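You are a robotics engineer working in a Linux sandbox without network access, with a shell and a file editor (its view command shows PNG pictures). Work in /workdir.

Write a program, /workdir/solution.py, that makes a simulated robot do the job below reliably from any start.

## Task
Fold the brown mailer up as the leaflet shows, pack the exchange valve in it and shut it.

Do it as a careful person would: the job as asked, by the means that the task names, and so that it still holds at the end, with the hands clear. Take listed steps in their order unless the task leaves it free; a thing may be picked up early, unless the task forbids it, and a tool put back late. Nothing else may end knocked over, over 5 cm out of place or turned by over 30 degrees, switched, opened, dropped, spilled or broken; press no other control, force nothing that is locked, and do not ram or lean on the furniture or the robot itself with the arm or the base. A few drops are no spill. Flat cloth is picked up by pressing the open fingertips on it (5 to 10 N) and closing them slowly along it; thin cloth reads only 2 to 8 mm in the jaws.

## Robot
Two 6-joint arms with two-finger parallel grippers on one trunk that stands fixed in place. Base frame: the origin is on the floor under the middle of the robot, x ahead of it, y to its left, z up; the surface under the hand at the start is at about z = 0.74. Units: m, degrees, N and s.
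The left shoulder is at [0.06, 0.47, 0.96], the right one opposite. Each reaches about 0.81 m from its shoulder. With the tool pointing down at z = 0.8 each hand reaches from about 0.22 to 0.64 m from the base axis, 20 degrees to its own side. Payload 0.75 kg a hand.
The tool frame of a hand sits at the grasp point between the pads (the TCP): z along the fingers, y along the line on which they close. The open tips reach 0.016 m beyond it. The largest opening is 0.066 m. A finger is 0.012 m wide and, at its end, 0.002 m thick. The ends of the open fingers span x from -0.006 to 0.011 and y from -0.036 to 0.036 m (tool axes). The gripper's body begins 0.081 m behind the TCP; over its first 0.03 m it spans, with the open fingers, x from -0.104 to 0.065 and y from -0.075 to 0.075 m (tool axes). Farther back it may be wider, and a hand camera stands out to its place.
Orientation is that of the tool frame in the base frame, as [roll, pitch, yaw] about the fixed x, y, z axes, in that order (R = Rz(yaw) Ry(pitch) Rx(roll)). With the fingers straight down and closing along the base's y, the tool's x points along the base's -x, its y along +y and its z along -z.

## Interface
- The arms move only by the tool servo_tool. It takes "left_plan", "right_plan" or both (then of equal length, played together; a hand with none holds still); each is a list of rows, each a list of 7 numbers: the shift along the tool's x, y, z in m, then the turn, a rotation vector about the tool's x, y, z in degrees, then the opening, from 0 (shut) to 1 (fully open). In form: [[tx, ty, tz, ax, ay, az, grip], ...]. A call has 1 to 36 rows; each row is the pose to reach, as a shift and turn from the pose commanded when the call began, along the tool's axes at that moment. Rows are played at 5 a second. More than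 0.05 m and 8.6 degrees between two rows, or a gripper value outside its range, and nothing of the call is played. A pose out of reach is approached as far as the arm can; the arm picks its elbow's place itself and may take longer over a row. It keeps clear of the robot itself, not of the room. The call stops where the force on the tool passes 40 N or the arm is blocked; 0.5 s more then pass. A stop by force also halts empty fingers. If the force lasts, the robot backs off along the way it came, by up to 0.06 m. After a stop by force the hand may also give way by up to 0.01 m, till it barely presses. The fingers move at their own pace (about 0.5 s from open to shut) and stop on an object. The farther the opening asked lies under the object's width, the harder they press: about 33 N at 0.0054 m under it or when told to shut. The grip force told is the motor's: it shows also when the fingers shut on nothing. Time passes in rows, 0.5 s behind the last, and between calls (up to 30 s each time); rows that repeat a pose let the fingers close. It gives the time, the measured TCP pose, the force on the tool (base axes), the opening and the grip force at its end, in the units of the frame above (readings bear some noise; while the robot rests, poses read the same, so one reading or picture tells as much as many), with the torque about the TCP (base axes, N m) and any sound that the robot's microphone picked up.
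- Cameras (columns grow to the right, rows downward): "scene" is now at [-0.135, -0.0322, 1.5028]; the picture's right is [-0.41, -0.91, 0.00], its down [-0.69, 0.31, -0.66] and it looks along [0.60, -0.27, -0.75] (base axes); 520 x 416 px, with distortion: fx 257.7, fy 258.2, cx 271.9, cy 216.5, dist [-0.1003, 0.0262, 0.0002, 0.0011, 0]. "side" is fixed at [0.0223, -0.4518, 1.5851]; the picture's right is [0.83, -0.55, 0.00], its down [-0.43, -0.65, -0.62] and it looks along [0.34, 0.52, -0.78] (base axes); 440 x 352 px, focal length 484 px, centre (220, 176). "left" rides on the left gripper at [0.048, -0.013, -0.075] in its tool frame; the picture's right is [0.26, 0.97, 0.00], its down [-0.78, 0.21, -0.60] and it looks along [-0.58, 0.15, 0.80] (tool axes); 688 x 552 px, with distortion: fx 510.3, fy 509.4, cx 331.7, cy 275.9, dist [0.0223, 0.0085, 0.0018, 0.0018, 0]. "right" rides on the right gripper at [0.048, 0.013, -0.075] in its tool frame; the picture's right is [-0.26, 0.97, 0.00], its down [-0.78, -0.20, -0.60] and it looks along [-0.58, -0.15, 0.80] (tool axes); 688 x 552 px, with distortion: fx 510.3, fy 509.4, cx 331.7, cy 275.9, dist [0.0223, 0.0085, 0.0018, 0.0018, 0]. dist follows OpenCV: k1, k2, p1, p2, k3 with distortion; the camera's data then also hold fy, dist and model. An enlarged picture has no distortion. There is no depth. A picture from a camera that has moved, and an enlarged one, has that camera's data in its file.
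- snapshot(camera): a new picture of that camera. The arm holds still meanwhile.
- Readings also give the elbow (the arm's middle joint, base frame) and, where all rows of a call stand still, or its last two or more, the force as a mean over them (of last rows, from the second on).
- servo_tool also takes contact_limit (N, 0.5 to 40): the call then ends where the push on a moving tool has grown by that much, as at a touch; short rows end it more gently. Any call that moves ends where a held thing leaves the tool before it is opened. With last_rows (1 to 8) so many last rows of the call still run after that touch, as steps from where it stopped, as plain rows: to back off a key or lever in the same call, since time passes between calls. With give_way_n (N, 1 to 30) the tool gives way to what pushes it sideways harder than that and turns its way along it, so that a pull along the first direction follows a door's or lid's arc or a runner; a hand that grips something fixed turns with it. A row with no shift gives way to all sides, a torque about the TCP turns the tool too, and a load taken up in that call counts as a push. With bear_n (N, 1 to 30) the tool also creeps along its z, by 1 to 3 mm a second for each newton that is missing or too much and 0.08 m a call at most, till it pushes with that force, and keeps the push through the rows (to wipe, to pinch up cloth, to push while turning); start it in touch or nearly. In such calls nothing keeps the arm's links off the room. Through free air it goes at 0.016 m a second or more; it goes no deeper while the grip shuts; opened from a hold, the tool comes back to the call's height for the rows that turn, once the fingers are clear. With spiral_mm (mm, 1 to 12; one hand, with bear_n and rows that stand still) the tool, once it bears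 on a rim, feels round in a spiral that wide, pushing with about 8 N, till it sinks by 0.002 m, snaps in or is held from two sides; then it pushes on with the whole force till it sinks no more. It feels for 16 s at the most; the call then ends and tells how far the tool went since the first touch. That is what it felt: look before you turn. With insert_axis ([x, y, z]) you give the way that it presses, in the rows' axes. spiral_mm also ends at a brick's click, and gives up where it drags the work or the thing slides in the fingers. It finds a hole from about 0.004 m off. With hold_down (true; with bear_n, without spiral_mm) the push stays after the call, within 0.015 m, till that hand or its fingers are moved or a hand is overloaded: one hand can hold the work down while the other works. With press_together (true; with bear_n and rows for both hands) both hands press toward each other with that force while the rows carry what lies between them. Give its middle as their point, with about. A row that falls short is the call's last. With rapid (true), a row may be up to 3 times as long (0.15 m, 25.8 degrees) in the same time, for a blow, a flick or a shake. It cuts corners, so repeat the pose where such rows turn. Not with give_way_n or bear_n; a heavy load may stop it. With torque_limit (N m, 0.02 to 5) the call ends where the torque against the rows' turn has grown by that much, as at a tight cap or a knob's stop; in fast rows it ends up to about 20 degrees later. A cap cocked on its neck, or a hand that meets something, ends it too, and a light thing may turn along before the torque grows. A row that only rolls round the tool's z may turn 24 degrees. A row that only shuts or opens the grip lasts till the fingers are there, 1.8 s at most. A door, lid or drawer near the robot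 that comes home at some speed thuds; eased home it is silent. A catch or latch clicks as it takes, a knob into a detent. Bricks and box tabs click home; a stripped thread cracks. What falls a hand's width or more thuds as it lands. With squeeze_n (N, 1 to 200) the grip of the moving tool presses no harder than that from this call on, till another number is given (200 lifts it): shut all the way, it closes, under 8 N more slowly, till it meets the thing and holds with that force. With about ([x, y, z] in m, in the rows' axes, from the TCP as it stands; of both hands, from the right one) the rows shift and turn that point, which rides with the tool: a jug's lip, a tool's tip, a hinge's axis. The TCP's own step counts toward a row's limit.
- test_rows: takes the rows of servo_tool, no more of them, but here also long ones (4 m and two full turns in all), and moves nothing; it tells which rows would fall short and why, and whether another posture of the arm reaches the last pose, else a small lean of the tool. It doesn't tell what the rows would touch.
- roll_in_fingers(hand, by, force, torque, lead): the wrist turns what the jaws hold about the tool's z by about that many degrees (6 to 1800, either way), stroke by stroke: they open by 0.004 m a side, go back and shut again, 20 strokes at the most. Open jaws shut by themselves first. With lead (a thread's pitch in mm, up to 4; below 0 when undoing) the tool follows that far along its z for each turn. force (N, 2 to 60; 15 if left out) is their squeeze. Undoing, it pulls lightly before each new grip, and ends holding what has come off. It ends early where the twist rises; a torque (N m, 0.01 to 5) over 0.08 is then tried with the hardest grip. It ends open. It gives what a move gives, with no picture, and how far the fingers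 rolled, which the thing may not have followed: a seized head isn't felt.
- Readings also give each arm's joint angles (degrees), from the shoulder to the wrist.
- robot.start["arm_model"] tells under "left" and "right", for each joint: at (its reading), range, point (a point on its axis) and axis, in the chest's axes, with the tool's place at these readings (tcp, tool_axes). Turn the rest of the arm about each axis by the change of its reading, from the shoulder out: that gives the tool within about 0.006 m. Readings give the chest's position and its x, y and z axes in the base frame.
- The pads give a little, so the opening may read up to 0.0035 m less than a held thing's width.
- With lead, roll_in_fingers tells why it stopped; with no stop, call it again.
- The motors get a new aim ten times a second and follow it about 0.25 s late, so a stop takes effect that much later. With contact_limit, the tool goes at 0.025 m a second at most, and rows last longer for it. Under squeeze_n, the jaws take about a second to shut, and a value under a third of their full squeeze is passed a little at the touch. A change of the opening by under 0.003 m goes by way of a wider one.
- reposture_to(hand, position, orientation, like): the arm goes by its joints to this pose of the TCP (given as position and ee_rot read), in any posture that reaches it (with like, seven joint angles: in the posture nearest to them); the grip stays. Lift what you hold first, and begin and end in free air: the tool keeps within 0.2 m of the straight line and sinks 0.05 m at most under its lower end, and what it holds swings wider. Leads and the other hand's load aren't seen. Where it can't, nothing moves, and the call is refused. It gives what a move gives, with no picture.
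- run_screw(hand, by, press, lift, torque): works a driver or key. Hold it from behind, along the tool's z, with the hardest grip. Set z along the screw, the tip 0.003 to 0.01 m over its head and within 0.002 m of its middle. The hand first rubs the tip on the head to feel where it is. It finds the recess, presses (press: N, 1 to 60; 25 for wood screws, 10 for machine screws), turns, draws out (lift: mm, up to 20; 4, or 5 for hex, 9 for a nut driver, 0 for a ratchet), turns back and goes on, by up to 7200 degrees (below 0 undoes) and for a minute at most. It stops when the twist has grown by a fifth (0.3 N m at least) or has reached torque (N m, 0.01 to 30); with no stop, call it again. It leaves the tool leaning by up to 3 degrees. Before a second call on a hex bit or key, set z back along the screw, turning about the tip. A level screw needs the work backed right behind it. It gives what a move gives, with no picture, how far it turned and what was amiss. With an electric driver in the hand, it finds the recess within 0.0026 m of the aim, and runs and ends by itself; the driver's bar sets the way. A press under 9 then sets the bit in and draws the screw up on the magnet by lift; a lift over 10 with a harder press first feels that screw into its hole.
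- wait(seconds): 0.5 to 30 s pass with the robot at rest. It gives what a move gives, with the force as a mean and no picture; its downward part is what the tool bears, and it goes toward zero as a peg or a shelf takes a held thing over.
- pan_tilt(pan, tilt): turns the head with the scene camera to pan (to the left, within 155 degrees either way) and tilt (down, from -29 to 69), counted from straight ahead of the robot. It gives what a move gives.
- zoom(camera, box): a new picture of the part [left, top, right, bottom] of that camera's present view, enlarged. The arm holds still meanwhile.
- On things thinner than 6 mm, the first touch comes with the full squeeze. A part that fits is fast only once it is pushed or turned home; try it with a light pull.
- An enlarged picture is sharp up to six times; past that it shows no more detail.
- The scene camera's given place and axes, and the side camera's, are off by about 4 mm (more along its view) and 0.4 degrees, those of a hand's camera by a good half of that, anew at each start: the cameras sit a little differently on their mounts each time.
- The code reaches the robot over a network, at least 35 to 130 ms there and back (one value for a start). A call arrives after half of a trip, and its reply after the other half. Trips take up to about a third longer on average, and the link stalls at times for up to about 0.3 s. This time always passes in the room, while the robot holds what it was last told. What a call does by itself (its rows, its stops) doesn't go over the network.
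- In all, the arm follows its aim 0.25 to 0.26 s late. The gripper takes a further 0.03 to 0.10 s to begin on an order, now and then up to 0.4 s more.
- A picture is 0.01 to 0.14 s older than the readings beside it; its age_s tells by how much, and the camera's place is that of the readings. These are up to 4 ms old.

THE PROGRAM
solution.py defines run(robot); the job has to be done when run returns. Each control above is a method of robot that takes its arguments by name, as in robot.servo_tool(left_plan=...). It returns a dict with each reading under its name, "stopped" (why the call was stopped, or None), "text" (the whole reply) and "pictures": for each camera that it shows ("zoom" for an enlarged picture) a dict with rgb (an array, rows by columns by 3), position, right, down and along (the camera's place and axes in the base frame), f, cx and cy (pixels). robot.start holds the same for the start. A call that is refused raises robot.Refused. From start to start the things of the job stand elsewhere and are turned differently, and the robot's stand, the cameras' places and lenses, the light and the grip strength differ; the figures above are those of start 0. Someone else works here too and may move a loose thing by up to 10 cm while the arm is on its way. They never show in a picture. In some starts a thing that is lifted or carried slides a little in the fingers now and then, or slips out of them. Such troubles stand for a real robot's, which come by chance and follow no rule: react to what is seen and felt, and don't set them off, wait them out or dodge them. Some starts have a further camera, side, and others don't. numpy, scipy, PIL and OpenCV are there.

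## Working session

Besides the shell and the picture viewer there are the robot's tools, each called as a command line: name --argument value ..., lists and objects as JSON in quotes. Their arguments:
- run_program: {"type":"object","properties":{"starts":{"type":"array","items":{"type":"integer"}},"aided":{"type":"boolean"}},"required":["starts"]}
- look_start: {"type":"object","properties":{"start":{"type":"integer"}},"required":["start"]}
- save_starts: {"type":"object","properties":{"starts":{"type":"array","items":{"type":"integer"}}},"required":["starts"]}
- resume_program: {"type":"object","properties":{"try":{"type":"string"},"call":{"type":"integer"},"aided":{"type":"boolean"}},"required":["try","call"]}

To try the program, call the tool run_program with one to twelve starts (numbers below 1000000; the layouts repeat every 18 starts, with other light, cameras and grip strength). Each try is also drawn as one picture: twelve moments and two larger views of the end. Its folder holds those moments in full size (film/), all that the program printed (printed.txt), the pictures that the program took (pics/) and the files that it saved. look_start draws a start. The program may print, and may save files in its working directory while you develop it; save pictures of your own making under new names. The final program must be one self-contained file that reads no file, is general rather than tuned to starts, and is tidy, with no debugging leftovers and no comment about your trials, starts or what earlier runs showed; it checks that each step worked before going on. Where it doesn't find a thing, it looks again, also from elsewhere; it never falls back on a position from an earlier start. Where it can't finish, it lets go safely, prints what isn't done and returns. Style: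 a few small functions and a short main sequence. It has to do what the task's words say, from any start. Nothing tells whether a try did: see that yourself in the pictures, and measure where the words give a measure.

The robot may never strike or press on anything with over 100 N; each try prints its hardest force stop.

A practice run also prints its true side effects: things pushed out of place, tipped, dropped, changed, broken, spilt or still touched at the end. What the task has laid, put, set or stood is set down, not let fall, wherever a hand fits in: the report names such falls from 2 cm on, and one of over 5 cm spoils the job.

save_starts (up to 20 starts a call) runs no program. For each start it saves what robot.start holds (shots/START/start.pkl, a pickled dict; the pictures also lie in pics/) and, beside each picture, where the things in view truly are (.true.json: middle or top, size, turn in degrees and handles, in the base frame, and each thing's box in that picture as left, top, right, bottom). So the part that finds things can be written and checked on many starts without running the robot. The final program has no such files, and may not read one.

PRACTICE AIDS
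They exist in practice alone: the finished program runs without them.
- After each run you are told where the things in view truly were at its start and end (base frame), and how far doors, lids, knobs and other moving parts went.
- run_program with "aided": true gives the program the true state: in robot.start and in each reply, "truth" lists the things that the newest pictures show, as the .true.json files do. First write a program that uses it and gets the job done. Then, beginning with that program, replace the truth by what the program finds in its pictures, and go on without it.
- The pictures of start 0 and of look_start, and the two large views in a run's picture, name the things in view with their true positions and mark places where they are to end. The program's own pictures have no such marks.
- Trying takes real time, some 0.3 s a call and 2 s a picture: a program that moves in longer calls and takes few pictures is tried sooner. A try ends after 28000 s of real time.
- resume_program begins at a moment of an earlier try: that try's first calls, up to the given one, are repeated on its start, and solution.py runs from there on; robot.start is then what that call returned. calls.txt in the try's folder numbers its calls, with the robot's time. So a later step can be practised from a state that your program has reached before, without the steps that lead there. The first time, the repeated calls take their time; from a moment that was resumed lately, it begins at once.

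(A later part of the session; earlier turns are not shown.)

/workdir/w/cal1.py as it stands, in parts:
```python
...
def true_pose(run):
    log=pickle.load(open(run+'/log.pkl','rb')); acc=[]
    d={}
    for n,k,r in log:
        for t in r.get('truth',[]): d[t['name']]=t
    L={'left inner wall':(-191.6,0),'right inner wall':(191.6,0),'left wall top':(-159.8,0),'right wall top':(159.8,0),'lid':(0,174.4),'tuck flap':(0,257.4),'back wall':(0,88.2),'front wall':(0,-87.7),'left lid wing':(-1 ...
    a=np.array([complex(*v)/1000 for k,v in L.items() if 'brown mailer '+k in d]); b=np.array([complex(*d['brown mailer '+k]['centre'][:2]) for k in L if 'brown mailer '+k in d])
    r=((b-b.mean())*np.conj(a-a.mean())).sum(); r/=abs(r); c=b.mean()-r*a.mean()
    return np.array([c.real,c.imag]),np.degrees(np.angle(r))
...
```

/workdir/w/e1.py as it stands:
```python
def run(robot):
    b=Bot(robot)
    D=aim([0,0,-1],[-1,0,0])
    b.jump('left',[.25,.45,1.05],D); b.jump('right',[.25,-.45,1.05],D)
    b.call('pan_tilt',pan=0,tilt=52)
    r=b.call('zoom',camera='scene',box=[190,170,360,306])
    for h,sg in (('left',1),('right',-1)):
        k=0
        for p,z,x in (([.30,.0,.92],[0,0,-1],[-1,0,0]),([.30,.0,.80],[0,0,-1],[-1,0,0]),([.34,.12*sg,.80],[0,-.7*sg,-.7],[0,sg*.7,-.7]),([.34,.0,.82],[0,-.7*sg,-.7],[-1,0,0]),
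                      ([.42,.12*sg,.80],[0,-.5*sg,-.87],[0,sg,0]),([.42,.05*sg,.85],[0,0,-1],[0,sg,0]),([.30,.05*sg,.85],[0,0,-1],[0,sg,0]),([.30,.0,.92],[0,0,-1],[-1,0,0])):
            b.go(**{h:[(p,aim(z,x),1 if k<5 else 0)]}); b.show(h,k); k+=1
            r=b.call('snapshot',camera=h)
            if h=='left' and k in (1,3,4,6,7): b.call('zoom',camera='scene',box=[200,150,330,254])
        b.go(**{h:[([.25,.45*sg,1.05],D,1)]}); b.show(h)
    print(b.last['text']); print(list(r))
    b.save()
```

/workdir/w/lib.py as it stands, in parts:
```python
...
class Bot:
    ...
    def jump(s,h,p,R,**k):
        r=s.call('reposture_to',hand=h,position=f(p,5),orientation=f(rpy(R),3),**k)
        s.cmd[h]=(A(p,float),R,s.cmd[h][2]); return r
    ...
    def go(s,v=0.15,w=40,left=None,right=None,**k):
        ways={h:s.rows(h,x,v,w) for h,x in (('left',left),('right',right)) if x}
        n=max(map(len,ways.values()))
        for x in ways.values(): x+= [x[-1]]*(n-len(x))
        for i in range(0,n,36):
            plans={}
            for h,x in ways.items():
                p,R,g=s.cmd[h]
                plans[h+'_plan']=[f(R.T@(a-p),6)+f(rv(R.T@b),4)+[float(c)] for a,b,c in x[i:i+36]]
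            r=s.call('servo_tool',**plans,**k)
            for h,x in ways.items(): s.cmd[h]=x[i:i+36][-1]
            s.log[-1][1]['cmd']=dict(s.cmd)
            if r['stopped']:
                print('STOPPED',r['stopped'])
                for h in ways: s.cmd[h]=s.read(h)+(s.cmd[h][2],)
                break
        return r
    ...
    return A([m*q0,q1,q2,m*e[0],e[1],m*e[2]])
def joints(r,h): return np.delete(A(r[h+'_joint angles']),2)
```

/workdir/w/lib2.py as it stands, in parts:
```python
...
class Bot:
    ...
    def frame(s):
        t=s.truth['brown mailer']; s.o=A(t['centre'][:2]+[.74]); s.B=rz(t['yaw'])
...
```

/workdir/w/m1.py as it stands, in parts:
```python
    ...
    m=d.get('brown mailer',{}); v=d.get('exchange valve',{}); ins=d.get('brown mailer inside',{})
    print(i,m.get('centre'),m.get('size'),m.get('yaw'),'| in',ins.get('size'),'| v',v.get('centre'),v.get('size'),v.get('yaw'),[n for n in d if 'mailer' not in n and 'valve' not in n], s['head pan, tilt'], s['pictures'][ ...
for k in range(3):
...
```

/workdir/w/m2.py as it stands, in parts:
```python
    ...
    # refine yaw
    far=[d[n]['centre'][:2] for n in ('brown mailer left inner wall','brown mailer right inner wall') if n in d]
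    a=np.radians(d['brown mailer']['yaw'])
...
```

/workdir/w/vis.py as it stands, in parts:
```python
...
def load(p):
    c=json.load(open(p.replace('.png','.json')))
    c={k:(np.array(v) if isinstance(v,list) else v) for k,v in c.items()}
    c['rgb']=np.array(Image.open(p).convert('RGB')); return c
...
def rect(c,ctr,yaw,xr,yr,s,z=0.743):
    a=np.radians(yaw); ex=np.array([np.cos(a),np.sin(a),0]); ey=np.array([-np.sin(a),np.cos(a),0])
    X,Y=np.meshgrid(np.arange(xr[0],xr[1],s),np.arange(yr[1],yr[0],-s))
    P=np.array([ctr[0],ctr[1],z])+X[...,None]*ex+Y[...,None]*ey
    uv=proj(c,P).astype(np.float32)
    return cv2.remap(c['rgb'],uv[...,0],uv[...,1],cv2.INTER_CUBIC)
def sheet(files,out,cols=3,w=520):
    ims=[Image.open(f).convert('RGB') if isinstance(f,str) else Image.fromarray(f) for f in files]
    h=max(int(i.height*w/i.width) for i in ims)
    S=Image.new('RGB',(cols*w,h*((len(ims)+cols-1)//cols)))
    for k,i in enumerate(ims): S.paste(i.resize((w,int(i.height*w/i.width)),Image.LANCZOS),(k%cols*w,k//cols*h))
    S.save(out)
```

View /workdir/start0/pics/000_scene.png

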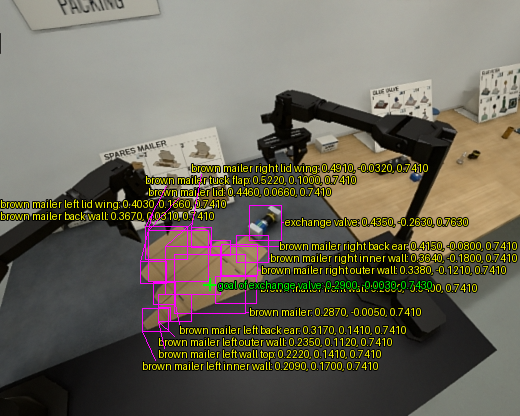

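View /workdir/w/leaf.png

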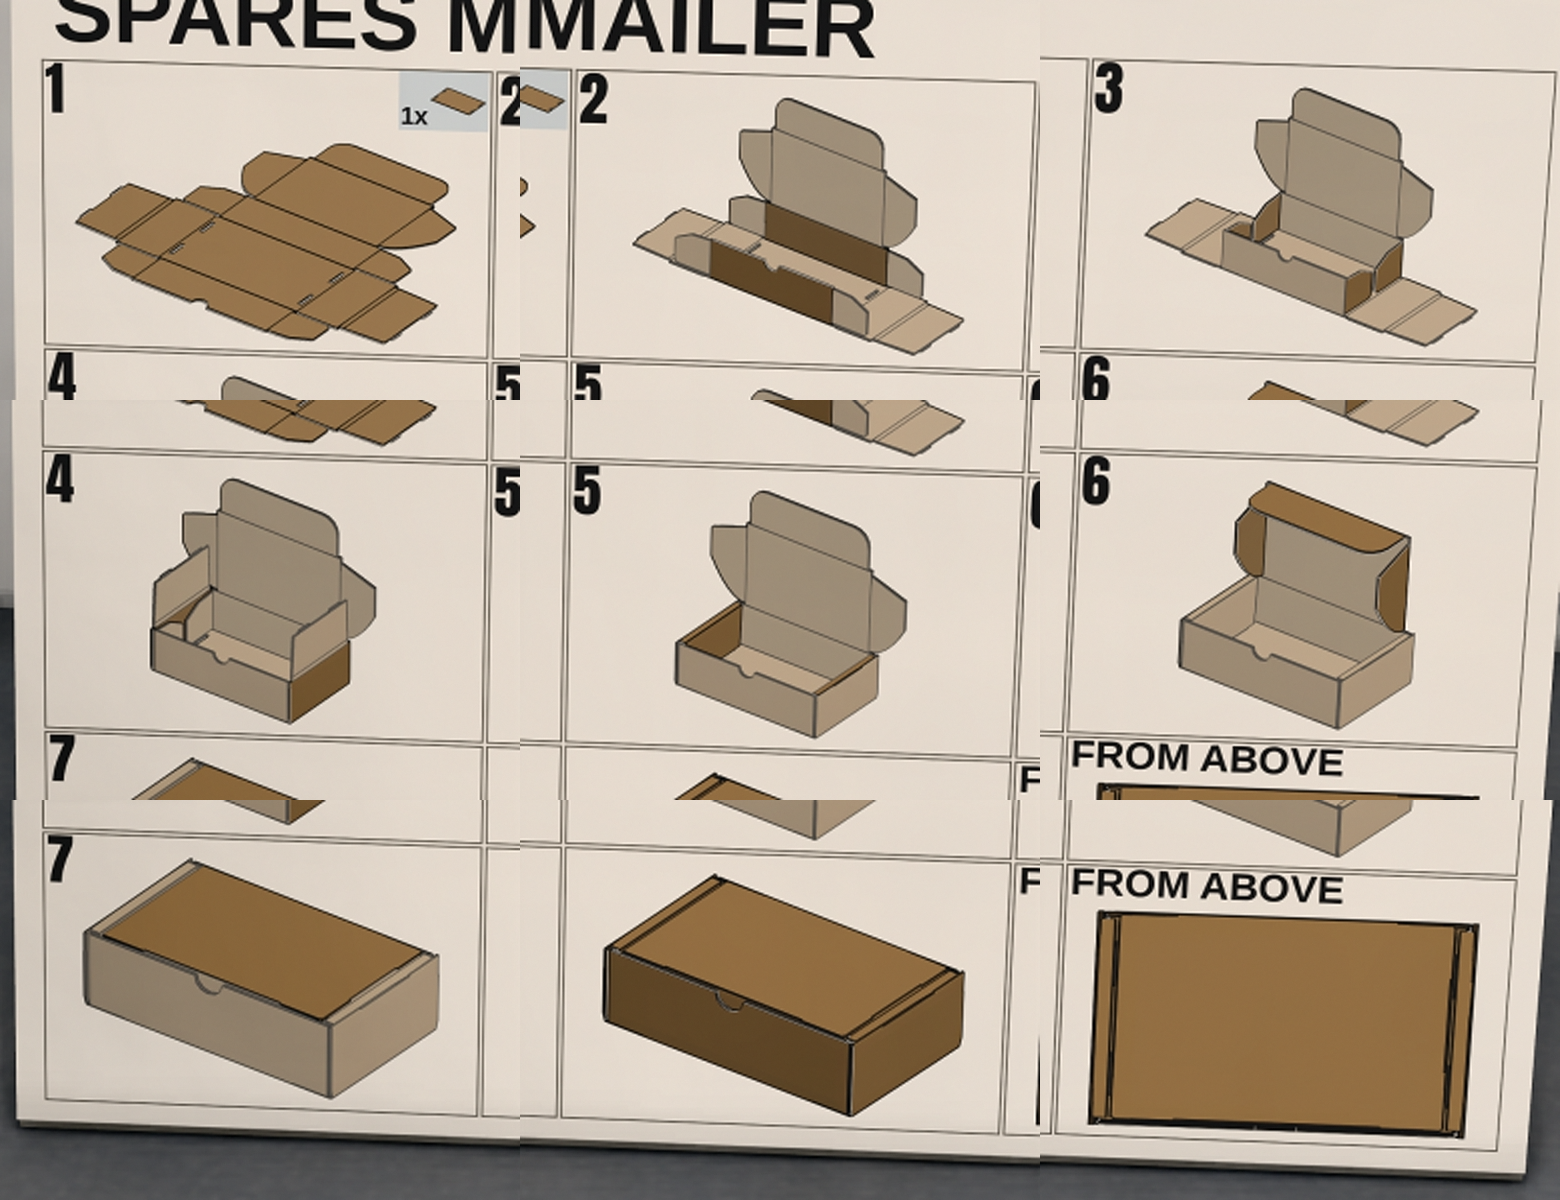

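```bash
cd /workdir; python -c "
import json,glob,pickle,numpy as np
for s in range(18):
    d={}
    for f in glob.glob(f'shots/{s}/pics/*.true.json'):
        j=json.load(open(f)); j=j if isinstance(j,list) else j.get('things',j)
        for t in j: d[t['name']]=t
    m=d['brown mailer']; v=d.get('exchange valve')
    print(s,m['centre'][:2],m['yaw'],v and (v['centre'][:2],v['yaw']),[ (k,t['centre'],t.get('yaw')) for k,t in d.items() if 'mailer' not in k and 'valve' not in k], 'side' if glob.glob(f'shots/{s}/pics/*side.png') else '')
print(v)
"
python -c "
import sys; sys.path.insert(0,'w')
from vis import *
fs=[f'shots/{s}/pics/000_side.png' for s in range(18) if glob.glob(f'shots/{s}/pics/*side.png')]
print(fs); sheet(fs[:9],'w/a.png',3,440)"
```

```text
0 [0.287, -0.005] -66.0 ([0.435, -0.263], -63.0) [] side
1 [0.265, 0.113] -101.0 ([0.387, -0.107], -39.0) [] side
2 [0.373, 0.084] -58.0 ([0.346, -0.184], 104.0) [] side
3 [0.3, 0.086] -120.0 ([0.3, -0.204], -70.0) [] side
4 [0.32, 0.021] -83.0 ([0.491, -0.175], 6.0) [] side
5 [0.29, 0.057] -82.0 ([0.504, -0.209], 159.0) [] side
6 [0.335, 0.174] -121.0 ([0.417, -0.123], -163.0) [] side
7 [0.283, 0.228] -122.0 ([0.423, -0.093], 27.0) [] side
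8 [0.372, 0.148] -87.0 ([0.345, -0.143], 45.0) [] side
9 [0.331, 0.122] -91.0 ([0.255, -0.172], 132.0) [] side
10 [0.323, -0.024] -101.0 ([0.445, -0.252], 21.0) [] side
11 [0.262, 0.213] -87.0 ([0.441, -0.13], -17.0) [] side
12 [0.252, 0.181] -104.0 ([0.503, -0.156], -174.0) [('armature needle', [0.515, -0.783, 0.769], -90.0), ('leaflet', [0.711, 0.164, 0.873], -91.0)] side
13 [0.303, 0.164] -111.0 ([0.426, -0.125], -109.0) [] side
14 [0.3, -0.049] -99.0 ([0.498, -0.265], -148.0) [] side
15 [0.295, 0.089] -109.0 ([0.386, -0.307], 80.0) [] side
16 [0.396, 0.105] -59.0 ([0.577, -0.202], 105.0) [('armature needle', [0.615, -0.883, 0.769], -90.0)] side
17 [0.281, 0.025] -84.0 ([0.452, -0.28], -82.0) [] side
{'name': 'exchange valve', 'centre': [0.452, -0.28, 0.763], 'size': [0.132, 0.05, 0.046], 'yaw': -82.0, 'tilt': 0, 'foot_top_z': [0.74, 0.786]}
['shots/0/pics/000_side.png', 'shots/1/pics/000_side.png', 'shots/2/pics/000_side.png', 'shots/3/pics/000_side.png', 'shots/4/pics/000_side.png', 'shots/5/pics/000_side.png', 'shots/6/pics/000_side.png', 'shots/7/pics/000_side.png', 'shots/8/pics/000_side.png', 'shots/9/pics/000_side.png', 'shots/10/pics/000_side.png', 'shots/11/pics/000_side.png', 'shots/12/pics/000_side.png', 'shots/13/pics/000_side.png', 'shots/14/pics/000_side.png', 'shots/15/pics/000_side.png', 'shots/16/pics/000_side.png', 'shots/17/pics/000_side.png']
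```

View /workdir/w/a.png

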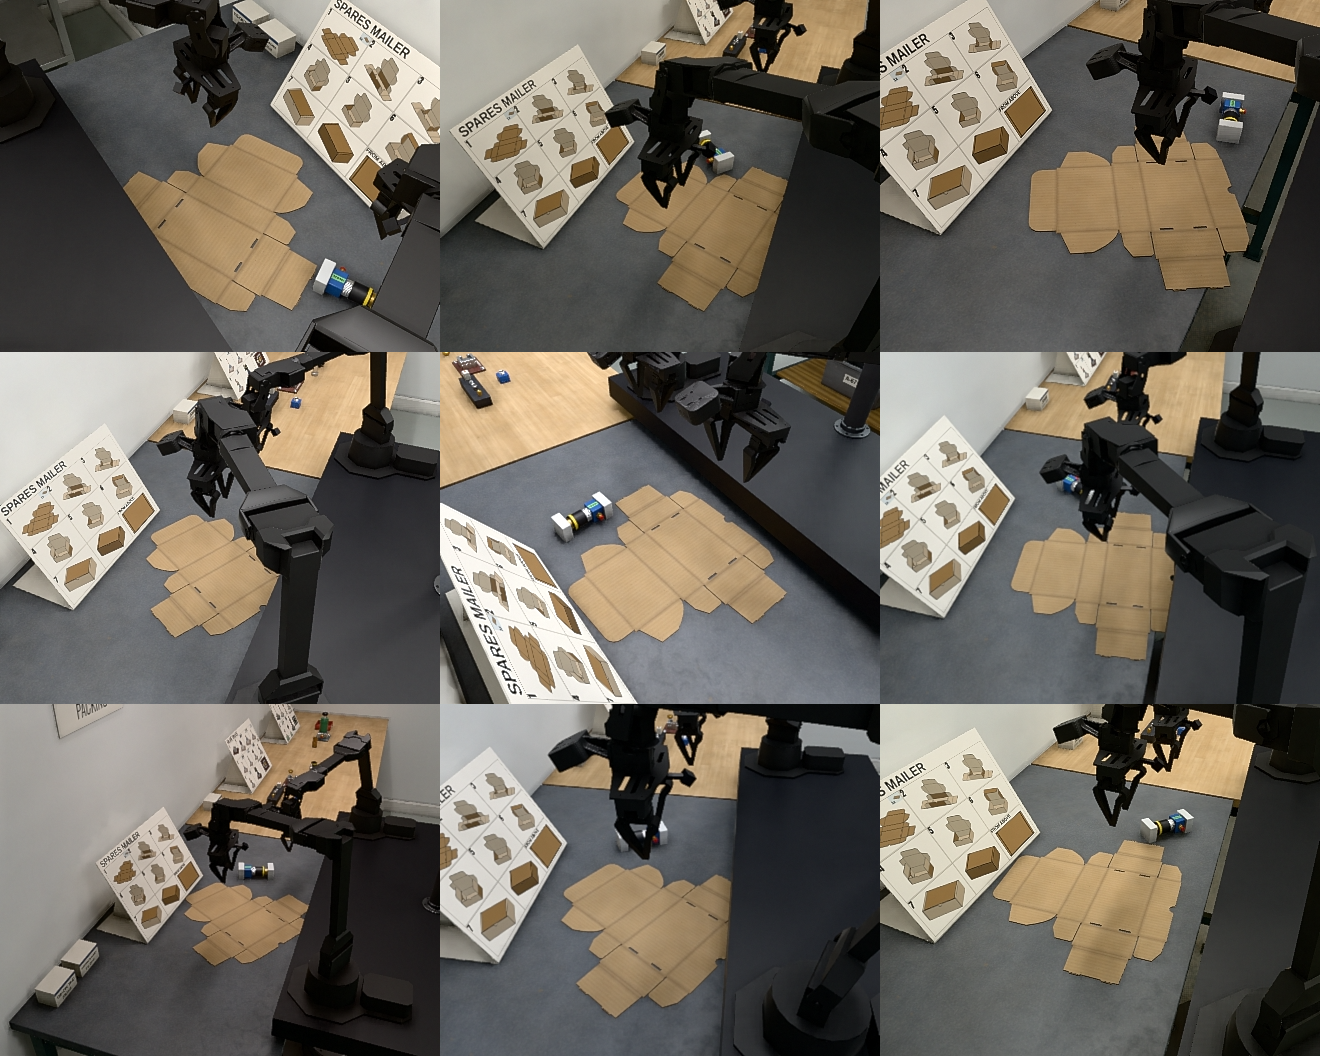

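```bash
cd /workdir; python -c "
import sys; sys.path.insert(0,'w')
from vis import *
ims=[]
for s in (0,2,7,11,12,14,16,8):
    c=load(f'shots/{s}/pics/000_side.png'); im=rect(c,(0,0),-90,(-.5,.4),(.05,.85),.002,.74).copy()
    im=(255*(im/255.)**.7).astype(np.uint8)
    for x in np.arange(.1,.85,.1):
        v=int((.85-x)/.002); cv2.line(im,(0,v),(450,v),(0,255,0),1); cv2.putText(im,'%.1f'%x,(2,v),0,.4,(255,255,0))
    cv2.line(im,(250,0),(250,400),(0,255,0),1); cv2.putText(im,str(s),(400,20),0,.7,(255,0,0),2)
    ims.append(im)
sheet(ims,'w/a.png',4,400)"
```

```text
(no output)
```

View /workdir/w/a.png

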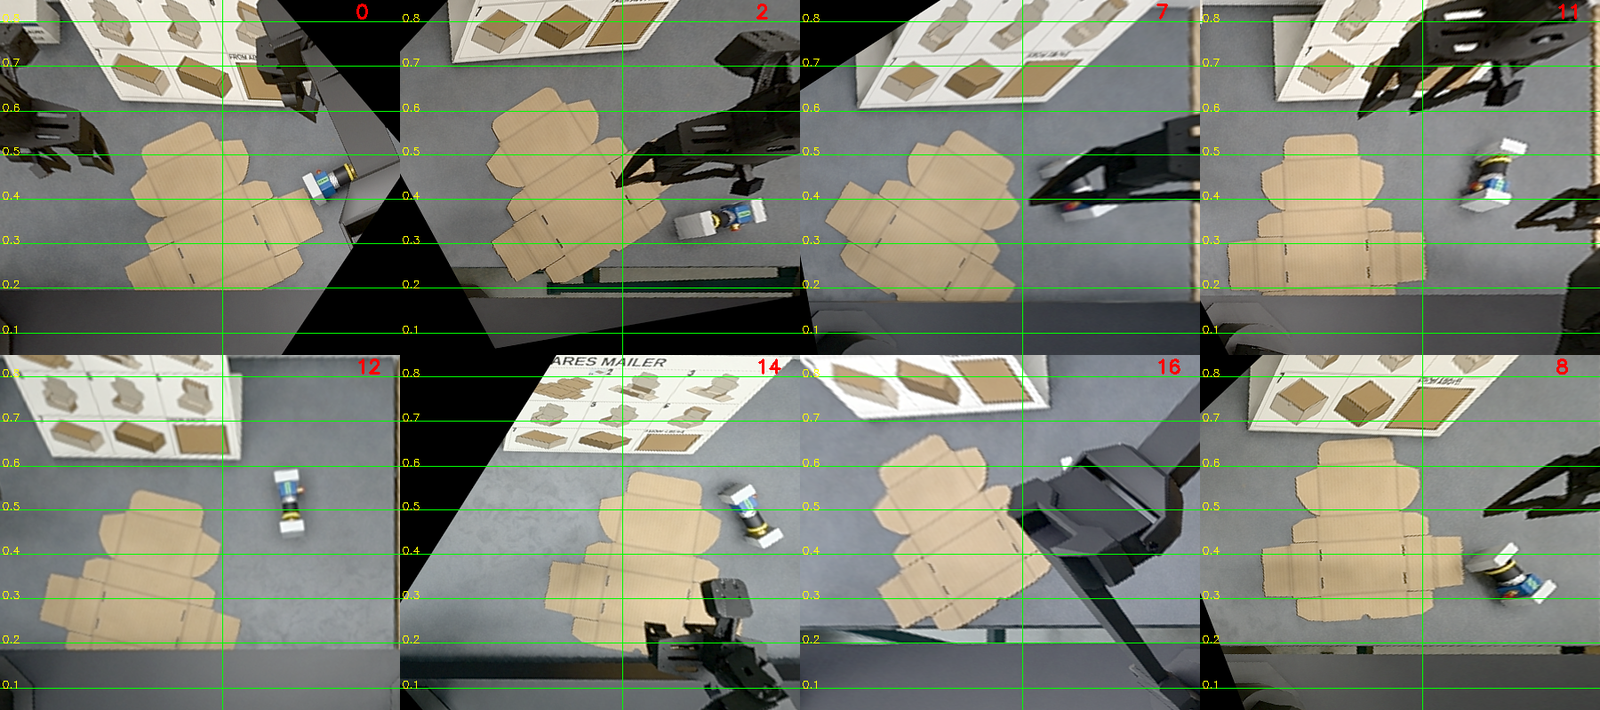

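```bash
mkdir -p /workdir/p; cd /workdir; cat > p/a_base.py <<'EOF'
"""Folds the roll-end mailer as its leaflet shows, packs the exchange valve and shuts the lid.

Lengths are in mm and angles in degrees. Most poses are given in the box frame: its origin is on the
table under the middle of the box's bottom, X points to the right, Y to the lid and Z up.
"""
import cv2
import numpy as np
from scipy.optimize import least_squares
from scipy.spatial import cKDTree
from scipy.spatial.transform import Rotation

TABLE = 740.0
LEFT, RIGHT = -1, 1
SIDES = (LEFT, RIGHT)
NAME = {LEFT: 'left', RIGHT: 'right'}


class Trouble(Exception):
    """A step did not go as it should."""


# ---------------------------------------------------------------- poses

def vec(*values):
    return np.array(values, float)


def unit(v):
    return np.asarray(v, float) / np.linalg.norm(v)


def turn(rotvec):
    return Rotation.from_rotvec(rotvec, degrees=True).as_matrix()


def rotvec(R):
    return Rotation.from_matrix(R).as_rotvec(degrees=True)


def rx(a):
    return turn([a, 0, 0])


def ry(a):
    return turn([0, a, 0])


def rz(a):
    return turn([0, 0, a])


def pose(p=(0, 0, 0), R=np.eye(3)):
    T = np.eye(4)
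    T[:3, :3], T[:3, 3] = R, p
    return T


def place(x, y, yaw):
    return pose((x, y, TABLE), rz(yaw))


def carry(T, points):
    return np.asarray(points, float) @ T[:3, :3].T + T[:3, 3]


def tool(side, out=0, back=0, spin=0):
    """Fingers down, closing along Y, camera outward; then spun, leaned outward and leaned back."""
    return rx(-back) @ ry(side * out) @ rz(side * spin) @ np.diag([side, -side, -1.0])


# ---------------------------------------------------------------- the mailer

CARD = 3.0
WALL = [(-95, 59), (95, 59), (95, 117), (-95, 117)]
NOTCH = [(10.6, 117), (9, 111), (5, 107.5), (0, 106.3), (-5, 107.5), (-9, 111), (-10.6, 117)]
EAR = [(95, 62.4), (146, 62.4), (149.8, 66), (149.8, 99.2), (124, 113.3), (95, 115.3)]
INNER = [(163, 57), (219, 53.5), (219, 42.5), (222.3, 40.5), (222.3, 22), (219, 20)]
WING = [(87.2, 119.3), (94, 120), (100, 122.7), (106, 127), (112, 133), (124, 148.5), (136, 168),
        (136, 207.5), (87.2, 224.5)]
FLAP = [(82.5, 231.3), (82.5, 260), (81, 269), (76, 277), (69, 281.7), (60, 283)]


def panels():
    """name -> (parent, direction away from the crease, the crease's place on it, outline when flat)"""
    def rect(x0, x1, y0, y1):
        return np.array([(x0, y0), (x1, y0), (x1, y1), (x0, y1)], float)

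    table = {
        'bottom': (None, (0, 0), 0, rect(-98.3, 98.3, -59, 59)),
        'front': ('bottom', (0, -1), 59, np.array(WALL[:3] + NOTCH + WALL[3:]) * (1, -1)),
        'back': ('bottom', (0, 1), 59, rect(-95, 95, 59, 117.2)),
        'lid': ('back', (0, 1), 117.2, rect(-87.2, 87.2, 117.2, 231.3)),
        'flap': ('lid', (0, 1), 231.3, np.vstack([FLAP, np.array(FLAP[::-1]) * (-1, 1)]))}
    for s in SIDES:
        for name, parent, at, outline in (
                ('front ear', 'front', 95, np.array(EAR) * (1, -1)),
                ('back ear', 'back', 95, np.array(EAR)),
                ('outer', 'bottom', 98.3, rect(98.3, 156.4, -60.5, 60.5)),
                ('top', ('outer', s), 156.4, rect(156.4, 163, -57, 57)),
                ('inner', ('top', s), 163, np.vstack([INNER, np.array(INNER[::-1]) * (1, -1)])),
                ('wing', 'lid', 87.2, np.array(WING))):
            table[name, s] = (parent, (s, 0), at, outline * (s, 1))
    return table


PANELS = panels()


def folded(name, angles):
    """Takes a panel from the flat blank to where it is with the creases at these angles."""
    parent, away, at, _ = PANELS[name]
    if parent is None:
        return np.eye(4)
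    R = turn(vec(away[1], -away[0], 0) * angles.get(name, 0))
    crease = vec(away[0] * at, away[1] * at, CARD / 2)
    return folded(parent, angles) @ pose(crease - R @ crease, R)


# ---------------------------------------------------------------- the arms

UPPER, ELBOW_SET, FOREARM, HAND, TIP, JAWS = 300.0, 60.0, 300.0, 215.6, 16.0, 66.0
FLANGE = ry(90)
SAG = vec(0, .17, .15, .8, .5, .5)          # degrees a joint hangs, per N m of weight
SOFT = vec(.17, .17, .15, .8, .5, .5)       # degrees a joint gives, per N m of load
STICK = vec(.25, .15, .42, .12, .12, .25)   # degrees a joint trails by its friction
STICK_LOAD = vec(0, .085, 0, 0, 0, 0)       # and per N m of weight


def shoulder(side):
    return vec(60, -470 * side, 960)


def chain(side, q):
    """The pose of the fingertips, and a point and the axis of each joint."""
    top = shoulder(side)
    R0 = rz(side * q[0])
    R1 = R0 @ ry(q[1])
    R2 = R1 @ ry(q[2] - 90)
    R3 = R2 @ rx(side * q[3])
    R4 = R3 @ ry(q[4])
    R = R4 @ rx(side * q[5]) @ FLANGE
    elbow = top + R1 @ (ELBOW_SET, 0, UPPER)
    wrist = elbow + FOREARM * R2[:, 0]
    axes = [side * R0[:, 2], R0[:, 1], R1[:, 1], side * R2[:, 0], R3[:, 1], side * R4[:, 0]]
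    return pose(wrist + HAND * R[:, 2], R), np.array([top, top, elbow, wrist, wrist, wrist]), np.array(axes)


def joints_for(side, T, near=None):
    """The joint angles that put the fingertips at T; of the two wrist postures the one nearer to near."""
    d = T[:3, 3] - HAND * T[:3, 2] - shoulder(side)
    reach, upper = np.linalg.norm(d), np.hypot(ELBOW_SET, UPPER)
    if reach > upper + FOREARM:
        raise Trouble(f'a place is out of the {NAME[side]} arm\'s reach')
    bend = np.degrees(np.arctan2(ELBOW_SET, UPPER))
    q0 = np.degrees(np.arctan2(d[1], d[0]))
    q1 = 90 - bend - np.degrees(np.arctan2(d[2], np.hypot(d[0], d[1]))
                                + np.arccos((upper ** 2 + reach ** 2 - FOREARM ** 2) / (2 * upper * reach)))
    q2 = 180 + bend - np.degrees(np.arccos((upper ** 2 + FOREARM ** 2 - reach ** 2) / (2 * upper * FOREARM)))
    a, b, c = Rotation.from_matrix((rz(q0) @ ry(q1 + q2 - 90)).T @ T[:3, :3] @ FLANGE.T).as_euler('XYX', True)
    ways = [vec(side * q0, q1, q2, side * a, b, side * c),
            vec(side * q0, q1, q2, side * (a - 180 * np.sign(a)), -b, side * (c - 180 * np.sign(c)))]
    return ways[0] if near is None else min(ways, key=lambda q: np.abs(q - near).sum())


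class Arm:
    """One arm: how its readings differ from the truth, and what it was last told."""

    def __init__(self, side, reading):
        self.side, self.name = side, NAME[side]
        self.offset, self.shift, self.camera_shift = np.zeros(6), np.zeros(3), np.zeros(3)
        self.play, self.force = np.zeros(6), np.zeros(3)
        self.q = self.read(reading)
        self.told = chain(side, self.q)[0]
        self.grip = min(JAWS, 1000 * reading[self.name + '_width'])

    def read(self, reading):
        rough = np.delete(reading[self.name + '_joint angles'], 2)
        R = Rotation.from_euler('xyz', reading[self.name + '_ee_rot'], degrees=True).as_matrix()
        fine = joints_for(self.side, pose(1000 * vec(*reading[self.name + '_position']) + TIP * R[:, 2], R), rough)
        return (fine + rough) / 2 if np.abs(fine - rough).max() < 1 else rough

    def true_pose(self, q):
        return pose(self.shift) @ chain(self.side, q + self.offset)[0]

    def solve(self, T, near=None):
        return joints_for(self.side, pose(-self.shift) @ T, None if near is None else near + self.offset) - self.offset

    def order(self):
        """The pose to ask for, so that the soft joints come to rest at self.q, pushing with self.force."""
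        T, points, axes = chain(self.side, self.q)
        masses = ((1, .8, points[1:3].mean(0)), (2, .7, points[2:4].mean(0)),
                  (5, .85, points[3] + 75 * T[:3, 2] - 10 * T[:3, 0]))
        weight = sum(np.cross(axes, at - points)[:, 2] * -9.81e-3 * kg * (np.arange(6) <= last)
                     for last, kg, at in masses)
        load = np.cross(axes, T[:3, 3] - points) @ self.force / 1000
        lead = SOFT * load - SAG * weight + self.play * (STICK + STICK_LOAD * np.abs(weight))
        self.told = chain(self.side, self.q + lead)[0]
        return self.told


def tcp(T):
    return (T[:3, 3] - TIP * T[:3, 2]) / 1000


class Cell:
    """The robot with both arms, and what is known of the mailer."""

    def __init__(self, robot):
        self.robot, self.reading = robot, robot.start
        self.arms = {s: Arm(s, robot.start) for s in SIDES}
        self.box, self.angles = place(0, 0, -90), {}

    def call(self, control, **arguments):
        reply = getattr(self.robot, control)(**arguments)
        if 'left_position' in reply:
            self.reading = reply
        return reply

    def tips(self, side):
        """Where the fingertips are, in the box frame."""
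        arm = self.arms[side]
        return np.linalg.inv(self.box) @ arm.true_pose(arm.read(self.reading))

    def aim(self, side):
        """Where the fingertips were sent, in the box frame."""
        arm = self.arms[side]
        return np.linalg.inv(self.box) @ arm.true_pose(arm.q)

    def width(self, side):
        return 1000 * self.reading[NAME[side] + '_width']

    def jump(self, side, T):
        """Goes by the joints, through free air, to a pose in the base frame."""
        arm = self.arms[side]
        q = arm.solve(T)
        arm.play, arm.q, arm.force = np.sign(q - arm.read(self.reading)), q, np.zeros(3)
        T = arm.order()
        self.call('reposture_to', hand=arm.name, position=tcp(T).tolist(), like=np.insert(q, 2, 0).tolist(),
                  orientation=Rotation.from_matrix(T[:3, :3]).as_euler('xyz', True).tolist())

    def steps(self, side, way, speed):
        """Cuts a list of waypoints into rows of (pose, opening, force), all in the box frame."""
        arm, rows = self.arms[side], []
        T, grip, force = self.aim(side), arm.grip, self.box[:3, :3].T @ arm.force
        for point in way:
            goal = point['T'] if 'T' in point else pose(point.get('p', T[:3, 3]), point.get('R', T[:3, :3]))
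            shift = goal[:3, 3] + point.get('by', 0) - T[:3, 3]
            spin = rotvec(T[:3, :3].T @ goal[:3, :3])
            opening, push = point.get('grip', grip) - grip, np.subtract(point.get('force', force), force)
            count = max(point.get('rows', 1), int(np.ceil(max(
                np.linalg.norm(shift) * 5 / point.get('speed', speed), np.linalg.norm(spin) / 7))))
            rows += [(pose(T[:3, 3] + shift * k, T[:3, :3] @ turn(spin * k)), grip + opening * k, force + push * k)
                     for k in np.arange(1, count + 1) / count]
            T, grip, force = rows[-1]
        return rows

    def move(self, ways, speed=150, **options):
        """Moves the hands along their waypoints: dicts of T or p and R, by, grip, force, rows and speed."""
        rows = {s: self.steps(s, way, speed) for s, way in ways.items()}
        count = max(map(len, rows.values()))
        for first in range(0, count, 36):
            plans = {}
            for s, own in rows.items():
                arm = self.arms[s]
                start, plan = arm.told, []
                for T, arm.grip, force in (own + own[-1:] * count)[first:min(first + 36, count)]:
                    q = arm.solve(self.box @ T, arm.q)
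                    arm.play = np.clip(arm.play + (q - arm.q) / .08, -1, 1)
                    arm.q, arm.force = q, self.box[:3, :3] @ force
                    goal = arm.order()
                    plan.append([*(start[:3, :3].T @ (tcp(goal) - tcp(start))),
                                 *rotvec(start[:3, :3].T @ goal[:3, :3]), np.clip(arm.grip / JAWS, 0, 1)])
                plans[arm.name + '_plan'] = np.round(plan, 6).tolist()
            stopped = self.call('servo_tool', **plans, **options)['stopped']
            if stopped:
                for s in rows:
                    self.jump(s, self.box @ pose((0, 0, 3)) @ self.tips(s))
                raise Trouble(f'a move was stopped ({stopped})')
EOF
cat > p/dev.py <<'EOF'


# ---- dev only
def f(v,n=0):
    v=np.round(np.array(v,float),n); return (v.astype(int) if n==0 else v).tolist()
TN={'front':'front wall','back':'back wall','lid':'lid','flap':'tuck flap'}
for s_ in SIDES:
    for k_,n_ in (('front ear','front ear'),('back ear','back ear'),('outer','outer wall'),('top','wall top'),('inner','inner wall'),('wing','lid wing')): TN[k_,s_]=NAME[s_]+' '+n_
SHORT={k:(k if isinstance(k,str) else NAME[k[1]][0].upper()+''.join(w[0] for w in k[0].split())) for k in TN}
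_call=Cell.call
def call_(self,control,**a):
    r=_call(self,control,**a); self.n=getattr(self,'n',0)+1
    if 'truth' in r:
        self.truth={**getattr(self,'truth',{}),**{t['name'].replace('brown mailer ',''):t for t in r['truth']}}; self.seen={t['name'].replace('brown mailer ','') for t in r['truth']}
    for l in r.get('text','').split('\n'):
        if l.startswith('sound') or 'short' in l or 'click' in l: print('   [%s]'%l[:150])
    return r
Cell.call=call_
def true_state(c):
    t=c.truth; m=t['brown mailer']; yaw=m['yaw']
    if 'left outer wall' in c.seen and 'right outer wall' in c.seen:
        d=np.subtract(t['right outer wall']['centre'],t['left outer wall']['centre']); y=np.degrees(np.arctan2(d[1],d[0]))
        if abs(y-yaw)<1.5: yaw=y
    return (1000*m['centre'][0],1000*m['centre'][1],yaw),{k:t[n]['now'] for k,n in TN.items() if n in t}
def tell(c,tag='',hands=()):
    p,a=true_state(c); m=c.truth['brown mailer']
    s='%d %s box %s%s %s'%(c.n,tag,f(p,1),' tilt%s z%s'%(m['tilt'],m['centre'][2]) if m['tilt'] else '',' '.join('%s%s%d'%(SHORT[k],'=' if TN[k] in c.seen else '~',round(v)) for k,v in a.items() if abs(v)>1.5))
    for h in hands: s+=' |%s err%s F%s w%.1f'%(NAME[h][0],f(c.tips(h)[:3,3]-c.aim(h)[:3,3]),f(c.box[:3,:3].T@c.reading[NAME[h]+'_force']),c.width(h))
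    print(s)
def peek(c,box=(165,120,375,288)):
    c.call('zoom',camera='scene',box=list(box))
def look(c,tag=''):
    peek(c); p,c.angles=true_state(c); c.box=place(*p); tell(c,tag)
def setup(robot):
    c=Cell(robot)
    c.arms[LEFT].offset=vec(1.71,0.28,-0.08,-6.26,-3.85,-1.5); c.arms[LEFT].shift=vec(-14.01,-5.67,2.06)
    c.arms[RIGHT].offset=vec(0.3,0.24,-0.29,-0.82,0.33,-1.06); c.arms[RIGHT].shift=vec(.62,.66,.66)
    if robot.start['time_s']<1:
        for s in SIDES: c.jump(s,place(340,0,-90)@pose((s*230,0,170),tool(s,35)))
        c.call('pan_tilt',pan=0,tilt=52)
    else:
        for s in SIDES: c.jump(s,c.box@c.tips(s))
    look(c,'start')
    return c
EOF
cat > w/clear.py <<'EOF'
import sys; sys.path.insert(0,'/workdir/p')
from a_base import *
def blk(x0,x1,y0,y1,d0,d1,s=5):
    g=np.stack(np.meshgrid(*[np.linspace(a,b,max(2,int(abs(b-a)/s)+1)) for a,b in((x0,x1),(y0,y1),(-d0,-d1))]),-1).reshape(-1,3); return g
def gripper(side,g):
    fing=np.vstack([blk(max(-28,-3.5-.36*d),min(28,8.5+.29*d),s*(g/2+min(7,.105*d)),s*(g/2+min(28,2+.4*d)),d,d,4) for d in range(30,91,4) for s in(1,-1)])
    tip=np.vstack([blk(-3.5-.36*d,8.5+.29*d,s*(g/2+.105*d),s*(g/2+2+.4*d),d,d,3) for d in range(0,30,3) for s in(1,-1)])
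    return dict(tip=tip,fing=fing,rail=blk(-18,29,-75,75,90,116),cam=blk(29,62,13*side-11,13*side+11,87,107),mount=blk(-115,-38,-21,21,110,155),wrist=blk(-38,25,-26,26,116,235,8))
def cloud(side,T,g,box):
    P={k:carry(T,v) for k,v in gripper(side,g).items()}
    q=joints_for(side,box@T); pts=carry(np.linalg.inv(box),chain(side,q)[1])
    ax=np.linspace(pts[2],pts[3],30); P['arm']=np.vstack([ax+d*25*e for e in np.eye(3) for d in(1,-1)])
    return P,q
def pdist(P,name,ang):
    L=carry(np.linalg.inv(folded(name,ang)),P); o=PANELS[name][3]; a=o; b=np.roll(o,-1,0); p=L[:,None,:2]
    t=np.clip(((p-a)*(b-a)).sum(-1)/((b-a)**2).sum(-1),0,1); d=np.linalg.norm(p-a-t[...,None]*(b-a),axis=-1).min(1)
    ins=(((a[:,1]>p[...,1])!=(b[:,1]>p[...,1]))&(p[...,0]<(b[:,0]-a[:,0])*(p[...,1]-a[:,1])/(b[:,1]-a[:,1]+1e-9)+a[:,0])).sum(1)%2
    return np.hypot(np.where(ins,0,d),np.maximum(abs(L[:,2]-1.5)-1.5,0)).min()
def report(tag,ang,hands,box=place(375,20,-90),lim=14,leaf=None,quiet=False):
    out=[]; C={}; qs=''
    for s,(T,g) in hands.items():
        try: C[s],q=cloud(s,T,g,box)
        except Trouble: out.append('%s UNREACHABLE'%NAME[s]); continue
        qs+=' q%s%s'%(NAME[s][0],np.round(q).astype(int).tolist())
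        for k,P in C[s].items():
            W=carry(box,P); D={}
            if k not in('tip',): D['table']=P[:,2].min()
            D['slab']=np.hypot(np.maximum(W[:,0]-176,0),np.maximum(W[:,2]-835,0)).min()
            if leaf: D['leaf']=((leaf-W[:,0])*.94+(W[:,2]-740)*.34).min()
            if k!='tip':
                for n in PANELS:
                    if abs(folded(n,ang)-np.eye(4)).max()>.01: D[n if isinstance(n,str) else NAME[n[1]][0].upper()+n[0]]=pdist(P,n,ang)
            out+=['%s.%s-%s %d'%(NAME[s][0],k,n,d) for n,d in D.items() if d<(lim if k!='fing' else min(lim,6))]
    if len(C)==2:
        t={k:cKDTree(v) for k,v in C[RIGHT].items()}
        d=min((t[b].query(P)[0].min(),a,b) for a,P in C[LEFT].items() for b in t)
        if d[0]<45: out.append('HANDS %d %s-%s'%d)
    print(tag,'' if quiet else qs,'|',', '.join(out))
EOF
python - <<'EOF'
import pickle,sys; sys.path.insert(0,'/workdir/p')
from a_base import *
st=pickle.load(open('/workdir/shots/4/start.pkl','rb'))
for s in SIDES:
    a=Arm(s,st); print(a.q,tcp(a.told),st[NAME[s]+'_position'],[j['range'] for j in st['arm_model'][NAME[s]]['joints']] if 'joints' in st['arm_model'][NAME[s]] else st['arm_model'][NAME[s]].keys())
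    print(np.linalg.det(tool(s,30,10,40)))
EOF
```

```text
[5.18287566e+01 1.64200807e+01 7.30961486e+01 5.23876833e-02
 9.18240660e+01 5.15253120e+01] [0.33034692 0.12580016 1.03379151] [0.3302, 0.1259, 1.0339] dict_keys(['at', 'range', 'point', 'axis', 'slides', 'tcp', 'tool_axes'])
1.0000000000000004
[5.09189401e+01 1.15657579e+01 8.21758165e+01 7.49010996e-02
 8.74599808e+01 5.07144163e+01] [ 0.32085709 -0.14838504  1.02274617] [0.3207, -0.1485, 1.0226] dict_keys(['at', 'range', 'point', 'axis', 'slides', 'tcp', 'tool_axes'])
1.0000000000000004
```

```bash
cd /workdir; cat > w/t.py <<'EOF'
import pickle
from clear import *
st=pickle.load(open('/workdir/shots/4/start.pkl','rb')); print(st['arm_model']['left']['range'])
def finger(p,R,g,toward):
    y=R[:,1]*np.sign(R[:,1]@toward); return pose(p-y*g/2,R)
B=place(320,20,-90)
print('lid lift')
for th in (0,30,60,90):
    a={'back':th}; R=rz(19)@tool(LEFT,35,10)
    p=carry(folded('lid',a),(-100,220,1.5))
    report(th,a,{LEFT:(finger(p,R,66,vec(0,1,0)),66),RIGHT:(pose((-10,-20,3),tool(RIGHT,45,-10)),10)},B,leaf=625)
print('front')
for th in (0,45,90,120,150,170):
    a={'back':50,'front':th}; R=tool(LEFT,40,-8)
    p=carry(folded('front',a),(-30,-117,1.5) if th<60 else (-30,-105,0))
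    g=66 if th<60 else 0
    report(th,a,{LEFT:(finger(p,R,g,vec(0,-1,0)),g),RIGHT:(pose((0,18,3),tool(RIGHT,45,0)),0)})
print('ear grasp back')
def grab(name,a,s,p,beta,sy=1):
    z=vec(-s*np.cos(np.radians(beta)),-sy*np.sin(np.radians(beta)),0); x=vec(s*np.sin(np.radians(beta)),-sy*np.cos(np.radians(beta)),0)
    return folded(name,a)@pose(p,np.column_stack([x,np.cross(z,x),z]))
for th,e in ((50,0),(90,0),(140,0),(145,-20),(90,45),(90,90),(90,135)):
    a={'back':th,'front':88,('back ear',LEFT):e,('back ear',RIGHT):min(e,0)}
    report((th,e),a,{s:(grab(('back ear',s),a,s,(s*122,88,1.5),45),3) for s in SIDES})
for th,e in ((90,0),(90,45),(90,90),(90,135)):
  for be in (60,80):
    a={'back':85,'front':th,('front ear',LEFT):e}
    report((th,e,be),a,{s:(grab(('front ear',s),a,s,(s*122,-88,1.5),be,-1),3) for s in (LEFT,)})
EOF
cd w; python t.py
```

```text
[[-175.0, 175.0], [-104.0, 70.0], [0.0, 0.0], [2.0, 178.0], [-175.0, 175.0], [-105.0, 126.0], [-175.0, 175.0]]
lid lift
0  ql[28, 49, 81, 50, 40, -76] qr[58, 42, 105, 124, 19, -155] | 
30  ql[29, 36, 87, 45, 44, -68] qr[58, 42, 105, 124, 19, -155] | 
60  ql[33, 22, 99, 43, 43, -62] qr[58, 42, 105, 124, 19, -155] | 
90  ql[40, 10, 113, 43, 38, -58] qr[58, 42, 105, 124, 19, -155] | r.rail-back 11, r.rail-lid 11, r.rail-Rwing 13
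front
0  ql[54, 33, 120, 121, 20, -156] qr[45, 49, 87, 75, 31, -108] | r.rail-back 1, r.rail-lid 2, r.rail-Rback ear 8, r.rail-Rwing 3
45  ql[51, 27, 118, 98, 19, -134] qr[45, 49, 87, 75, 31, -108] | r.rail-back 1, r.rail-lid 2, r.rail-Rback ear 8, r.rail-Rwing 3
90  ql[51, 28, 117, 95, 19, -132] qr[45, 49, 87, 75, 31, -108] | l.fing-front 0, r.rail-front 0, r.rail-back 1, r.rail-lid 2, r.rail-Rfront ear 0, r.rail-Rback ear 8, r.rail-Rwing 3
120  ql[48, 30, 114, 90, 21, -128] qr[45, 49, 87, 75, 31, -108] | l.fing-front 2, r.rail-front 0, r.rail-back 1, r.rail-lid 2, r.rail-Rfront ear 4, r.rail-Rback ear 8, r.rail-Rwing 3
150  ql[46, 34, 111, 90, 22, -130] qr[45, 49, 87, 75, 31, -108] | r.fing-front 0, r.rail-back 1, r.rail-lid 2, r.rail-Rback ear 8, r.rail-Rwing 3, r.cam-front 3, r.cam-Rfront ear 3, HANDS 29 mount-mount
170  ql[45, 37, 109, 93, 22, -134] qr[45, 49, 87, 75, 31, -108] | r.fing-front 4, r.rail-back 1, r.rail-lid 2, r.rail-Rback ear 8, r.rail-Rwing 3, r.cam-front 12, r.cam-Rfront ear 8, HANDS 17 mount-mount
ear grasp back
(50, 0)  ql[20, 58, 70, 57, 79, -79] qr[24, 61, 65, 58, 78, -75] | l.fing-Lback ear 4, l.rail-table 8, r.fing-Rback ear 4, r.rail-table 8
(90, 0)  ql[25, 38, 105, 73, 42, -124] qr[30, 40, 100, 73, 40, -119] | l.fing-Lback ear 4, r.fing-Rback ear 4
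(140, 0)  ql[37, 40, 130, 162, 53, 124] qr[43, 41, 124, 168, 48, 124] | l.fing-Lback ear 4, l.rail-table -9, l.cam-table 13, r.fing-Rback ear 4, r.rail-table -9, r.cam-table 13
(145, -20)  ql[36, 34, 126, 150, 34, 118] qr[41, 35, 121, 155, 30, 118] | l.fing-Lback ear 4, r.fing-Rback ear 4
(90, 45)  ql[43, 30, 123, 175, 18, -177] qr[30, 40, 100, 73, 40, -119] | l.fing-Lback ear 4, r.fing-Rback ear 4
(90, 90)  ql[61, 37, 107, -77, 40, 125] qr[30, 40, 100, 73, 40, -119] | l.fing-Lback ear 4, l.cam-front 0, l.cam-Lfront ear 2, r.fing-Rback ear 4
(90, 135)  ql[63, 56, 64, -43, 80, 124] qr[30, 40, 100, 73, 40, -119] | l.fing-Lback ear 4, l.rail-lid 0, l.mount-lid 9, l.mount-flap 0, r.fing-Rback ear 4
(90, 0, 60)  ql[41, 24, 124, 63, 25, -106] | 
(90, 0, 80)  ql[49, 26, 112, 11, 36, -50] | l.fing-Lfront ear 5
(90, 45, 60)  ql[36, 36, 99, 37, 56, -122] | l.rail-Lwing 0
(90, 45, 80)  ql[46, 32, 100, 13, 49, -98] | l.fing-Lfront ear 5
(90, 90, 60)  ql[42, 50, 70, 20, 84, -144] | l.cam-lid 9, l.cam-Lwing 0, l.wrist-lid 0, l.wrist-flap 0, l.wrist-Lwing 0, l.arm-flap 0
(90, 90, 80)  ql[48, 39, 87, 8, 61, -137] | l.fing-Lfront ear 5
(90, 135, 60)  ql[52, 60, 50, 4, 100, -173] | l.rail-lid 0, l.rail-Lwing 7, l.cam-lid 12, l.wrist-flap 0
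(90, 135, 80)  ql[53, 42, 79, 1, 68, -173] | l.fing-front 3, l.fing-Lfront ear 5
```

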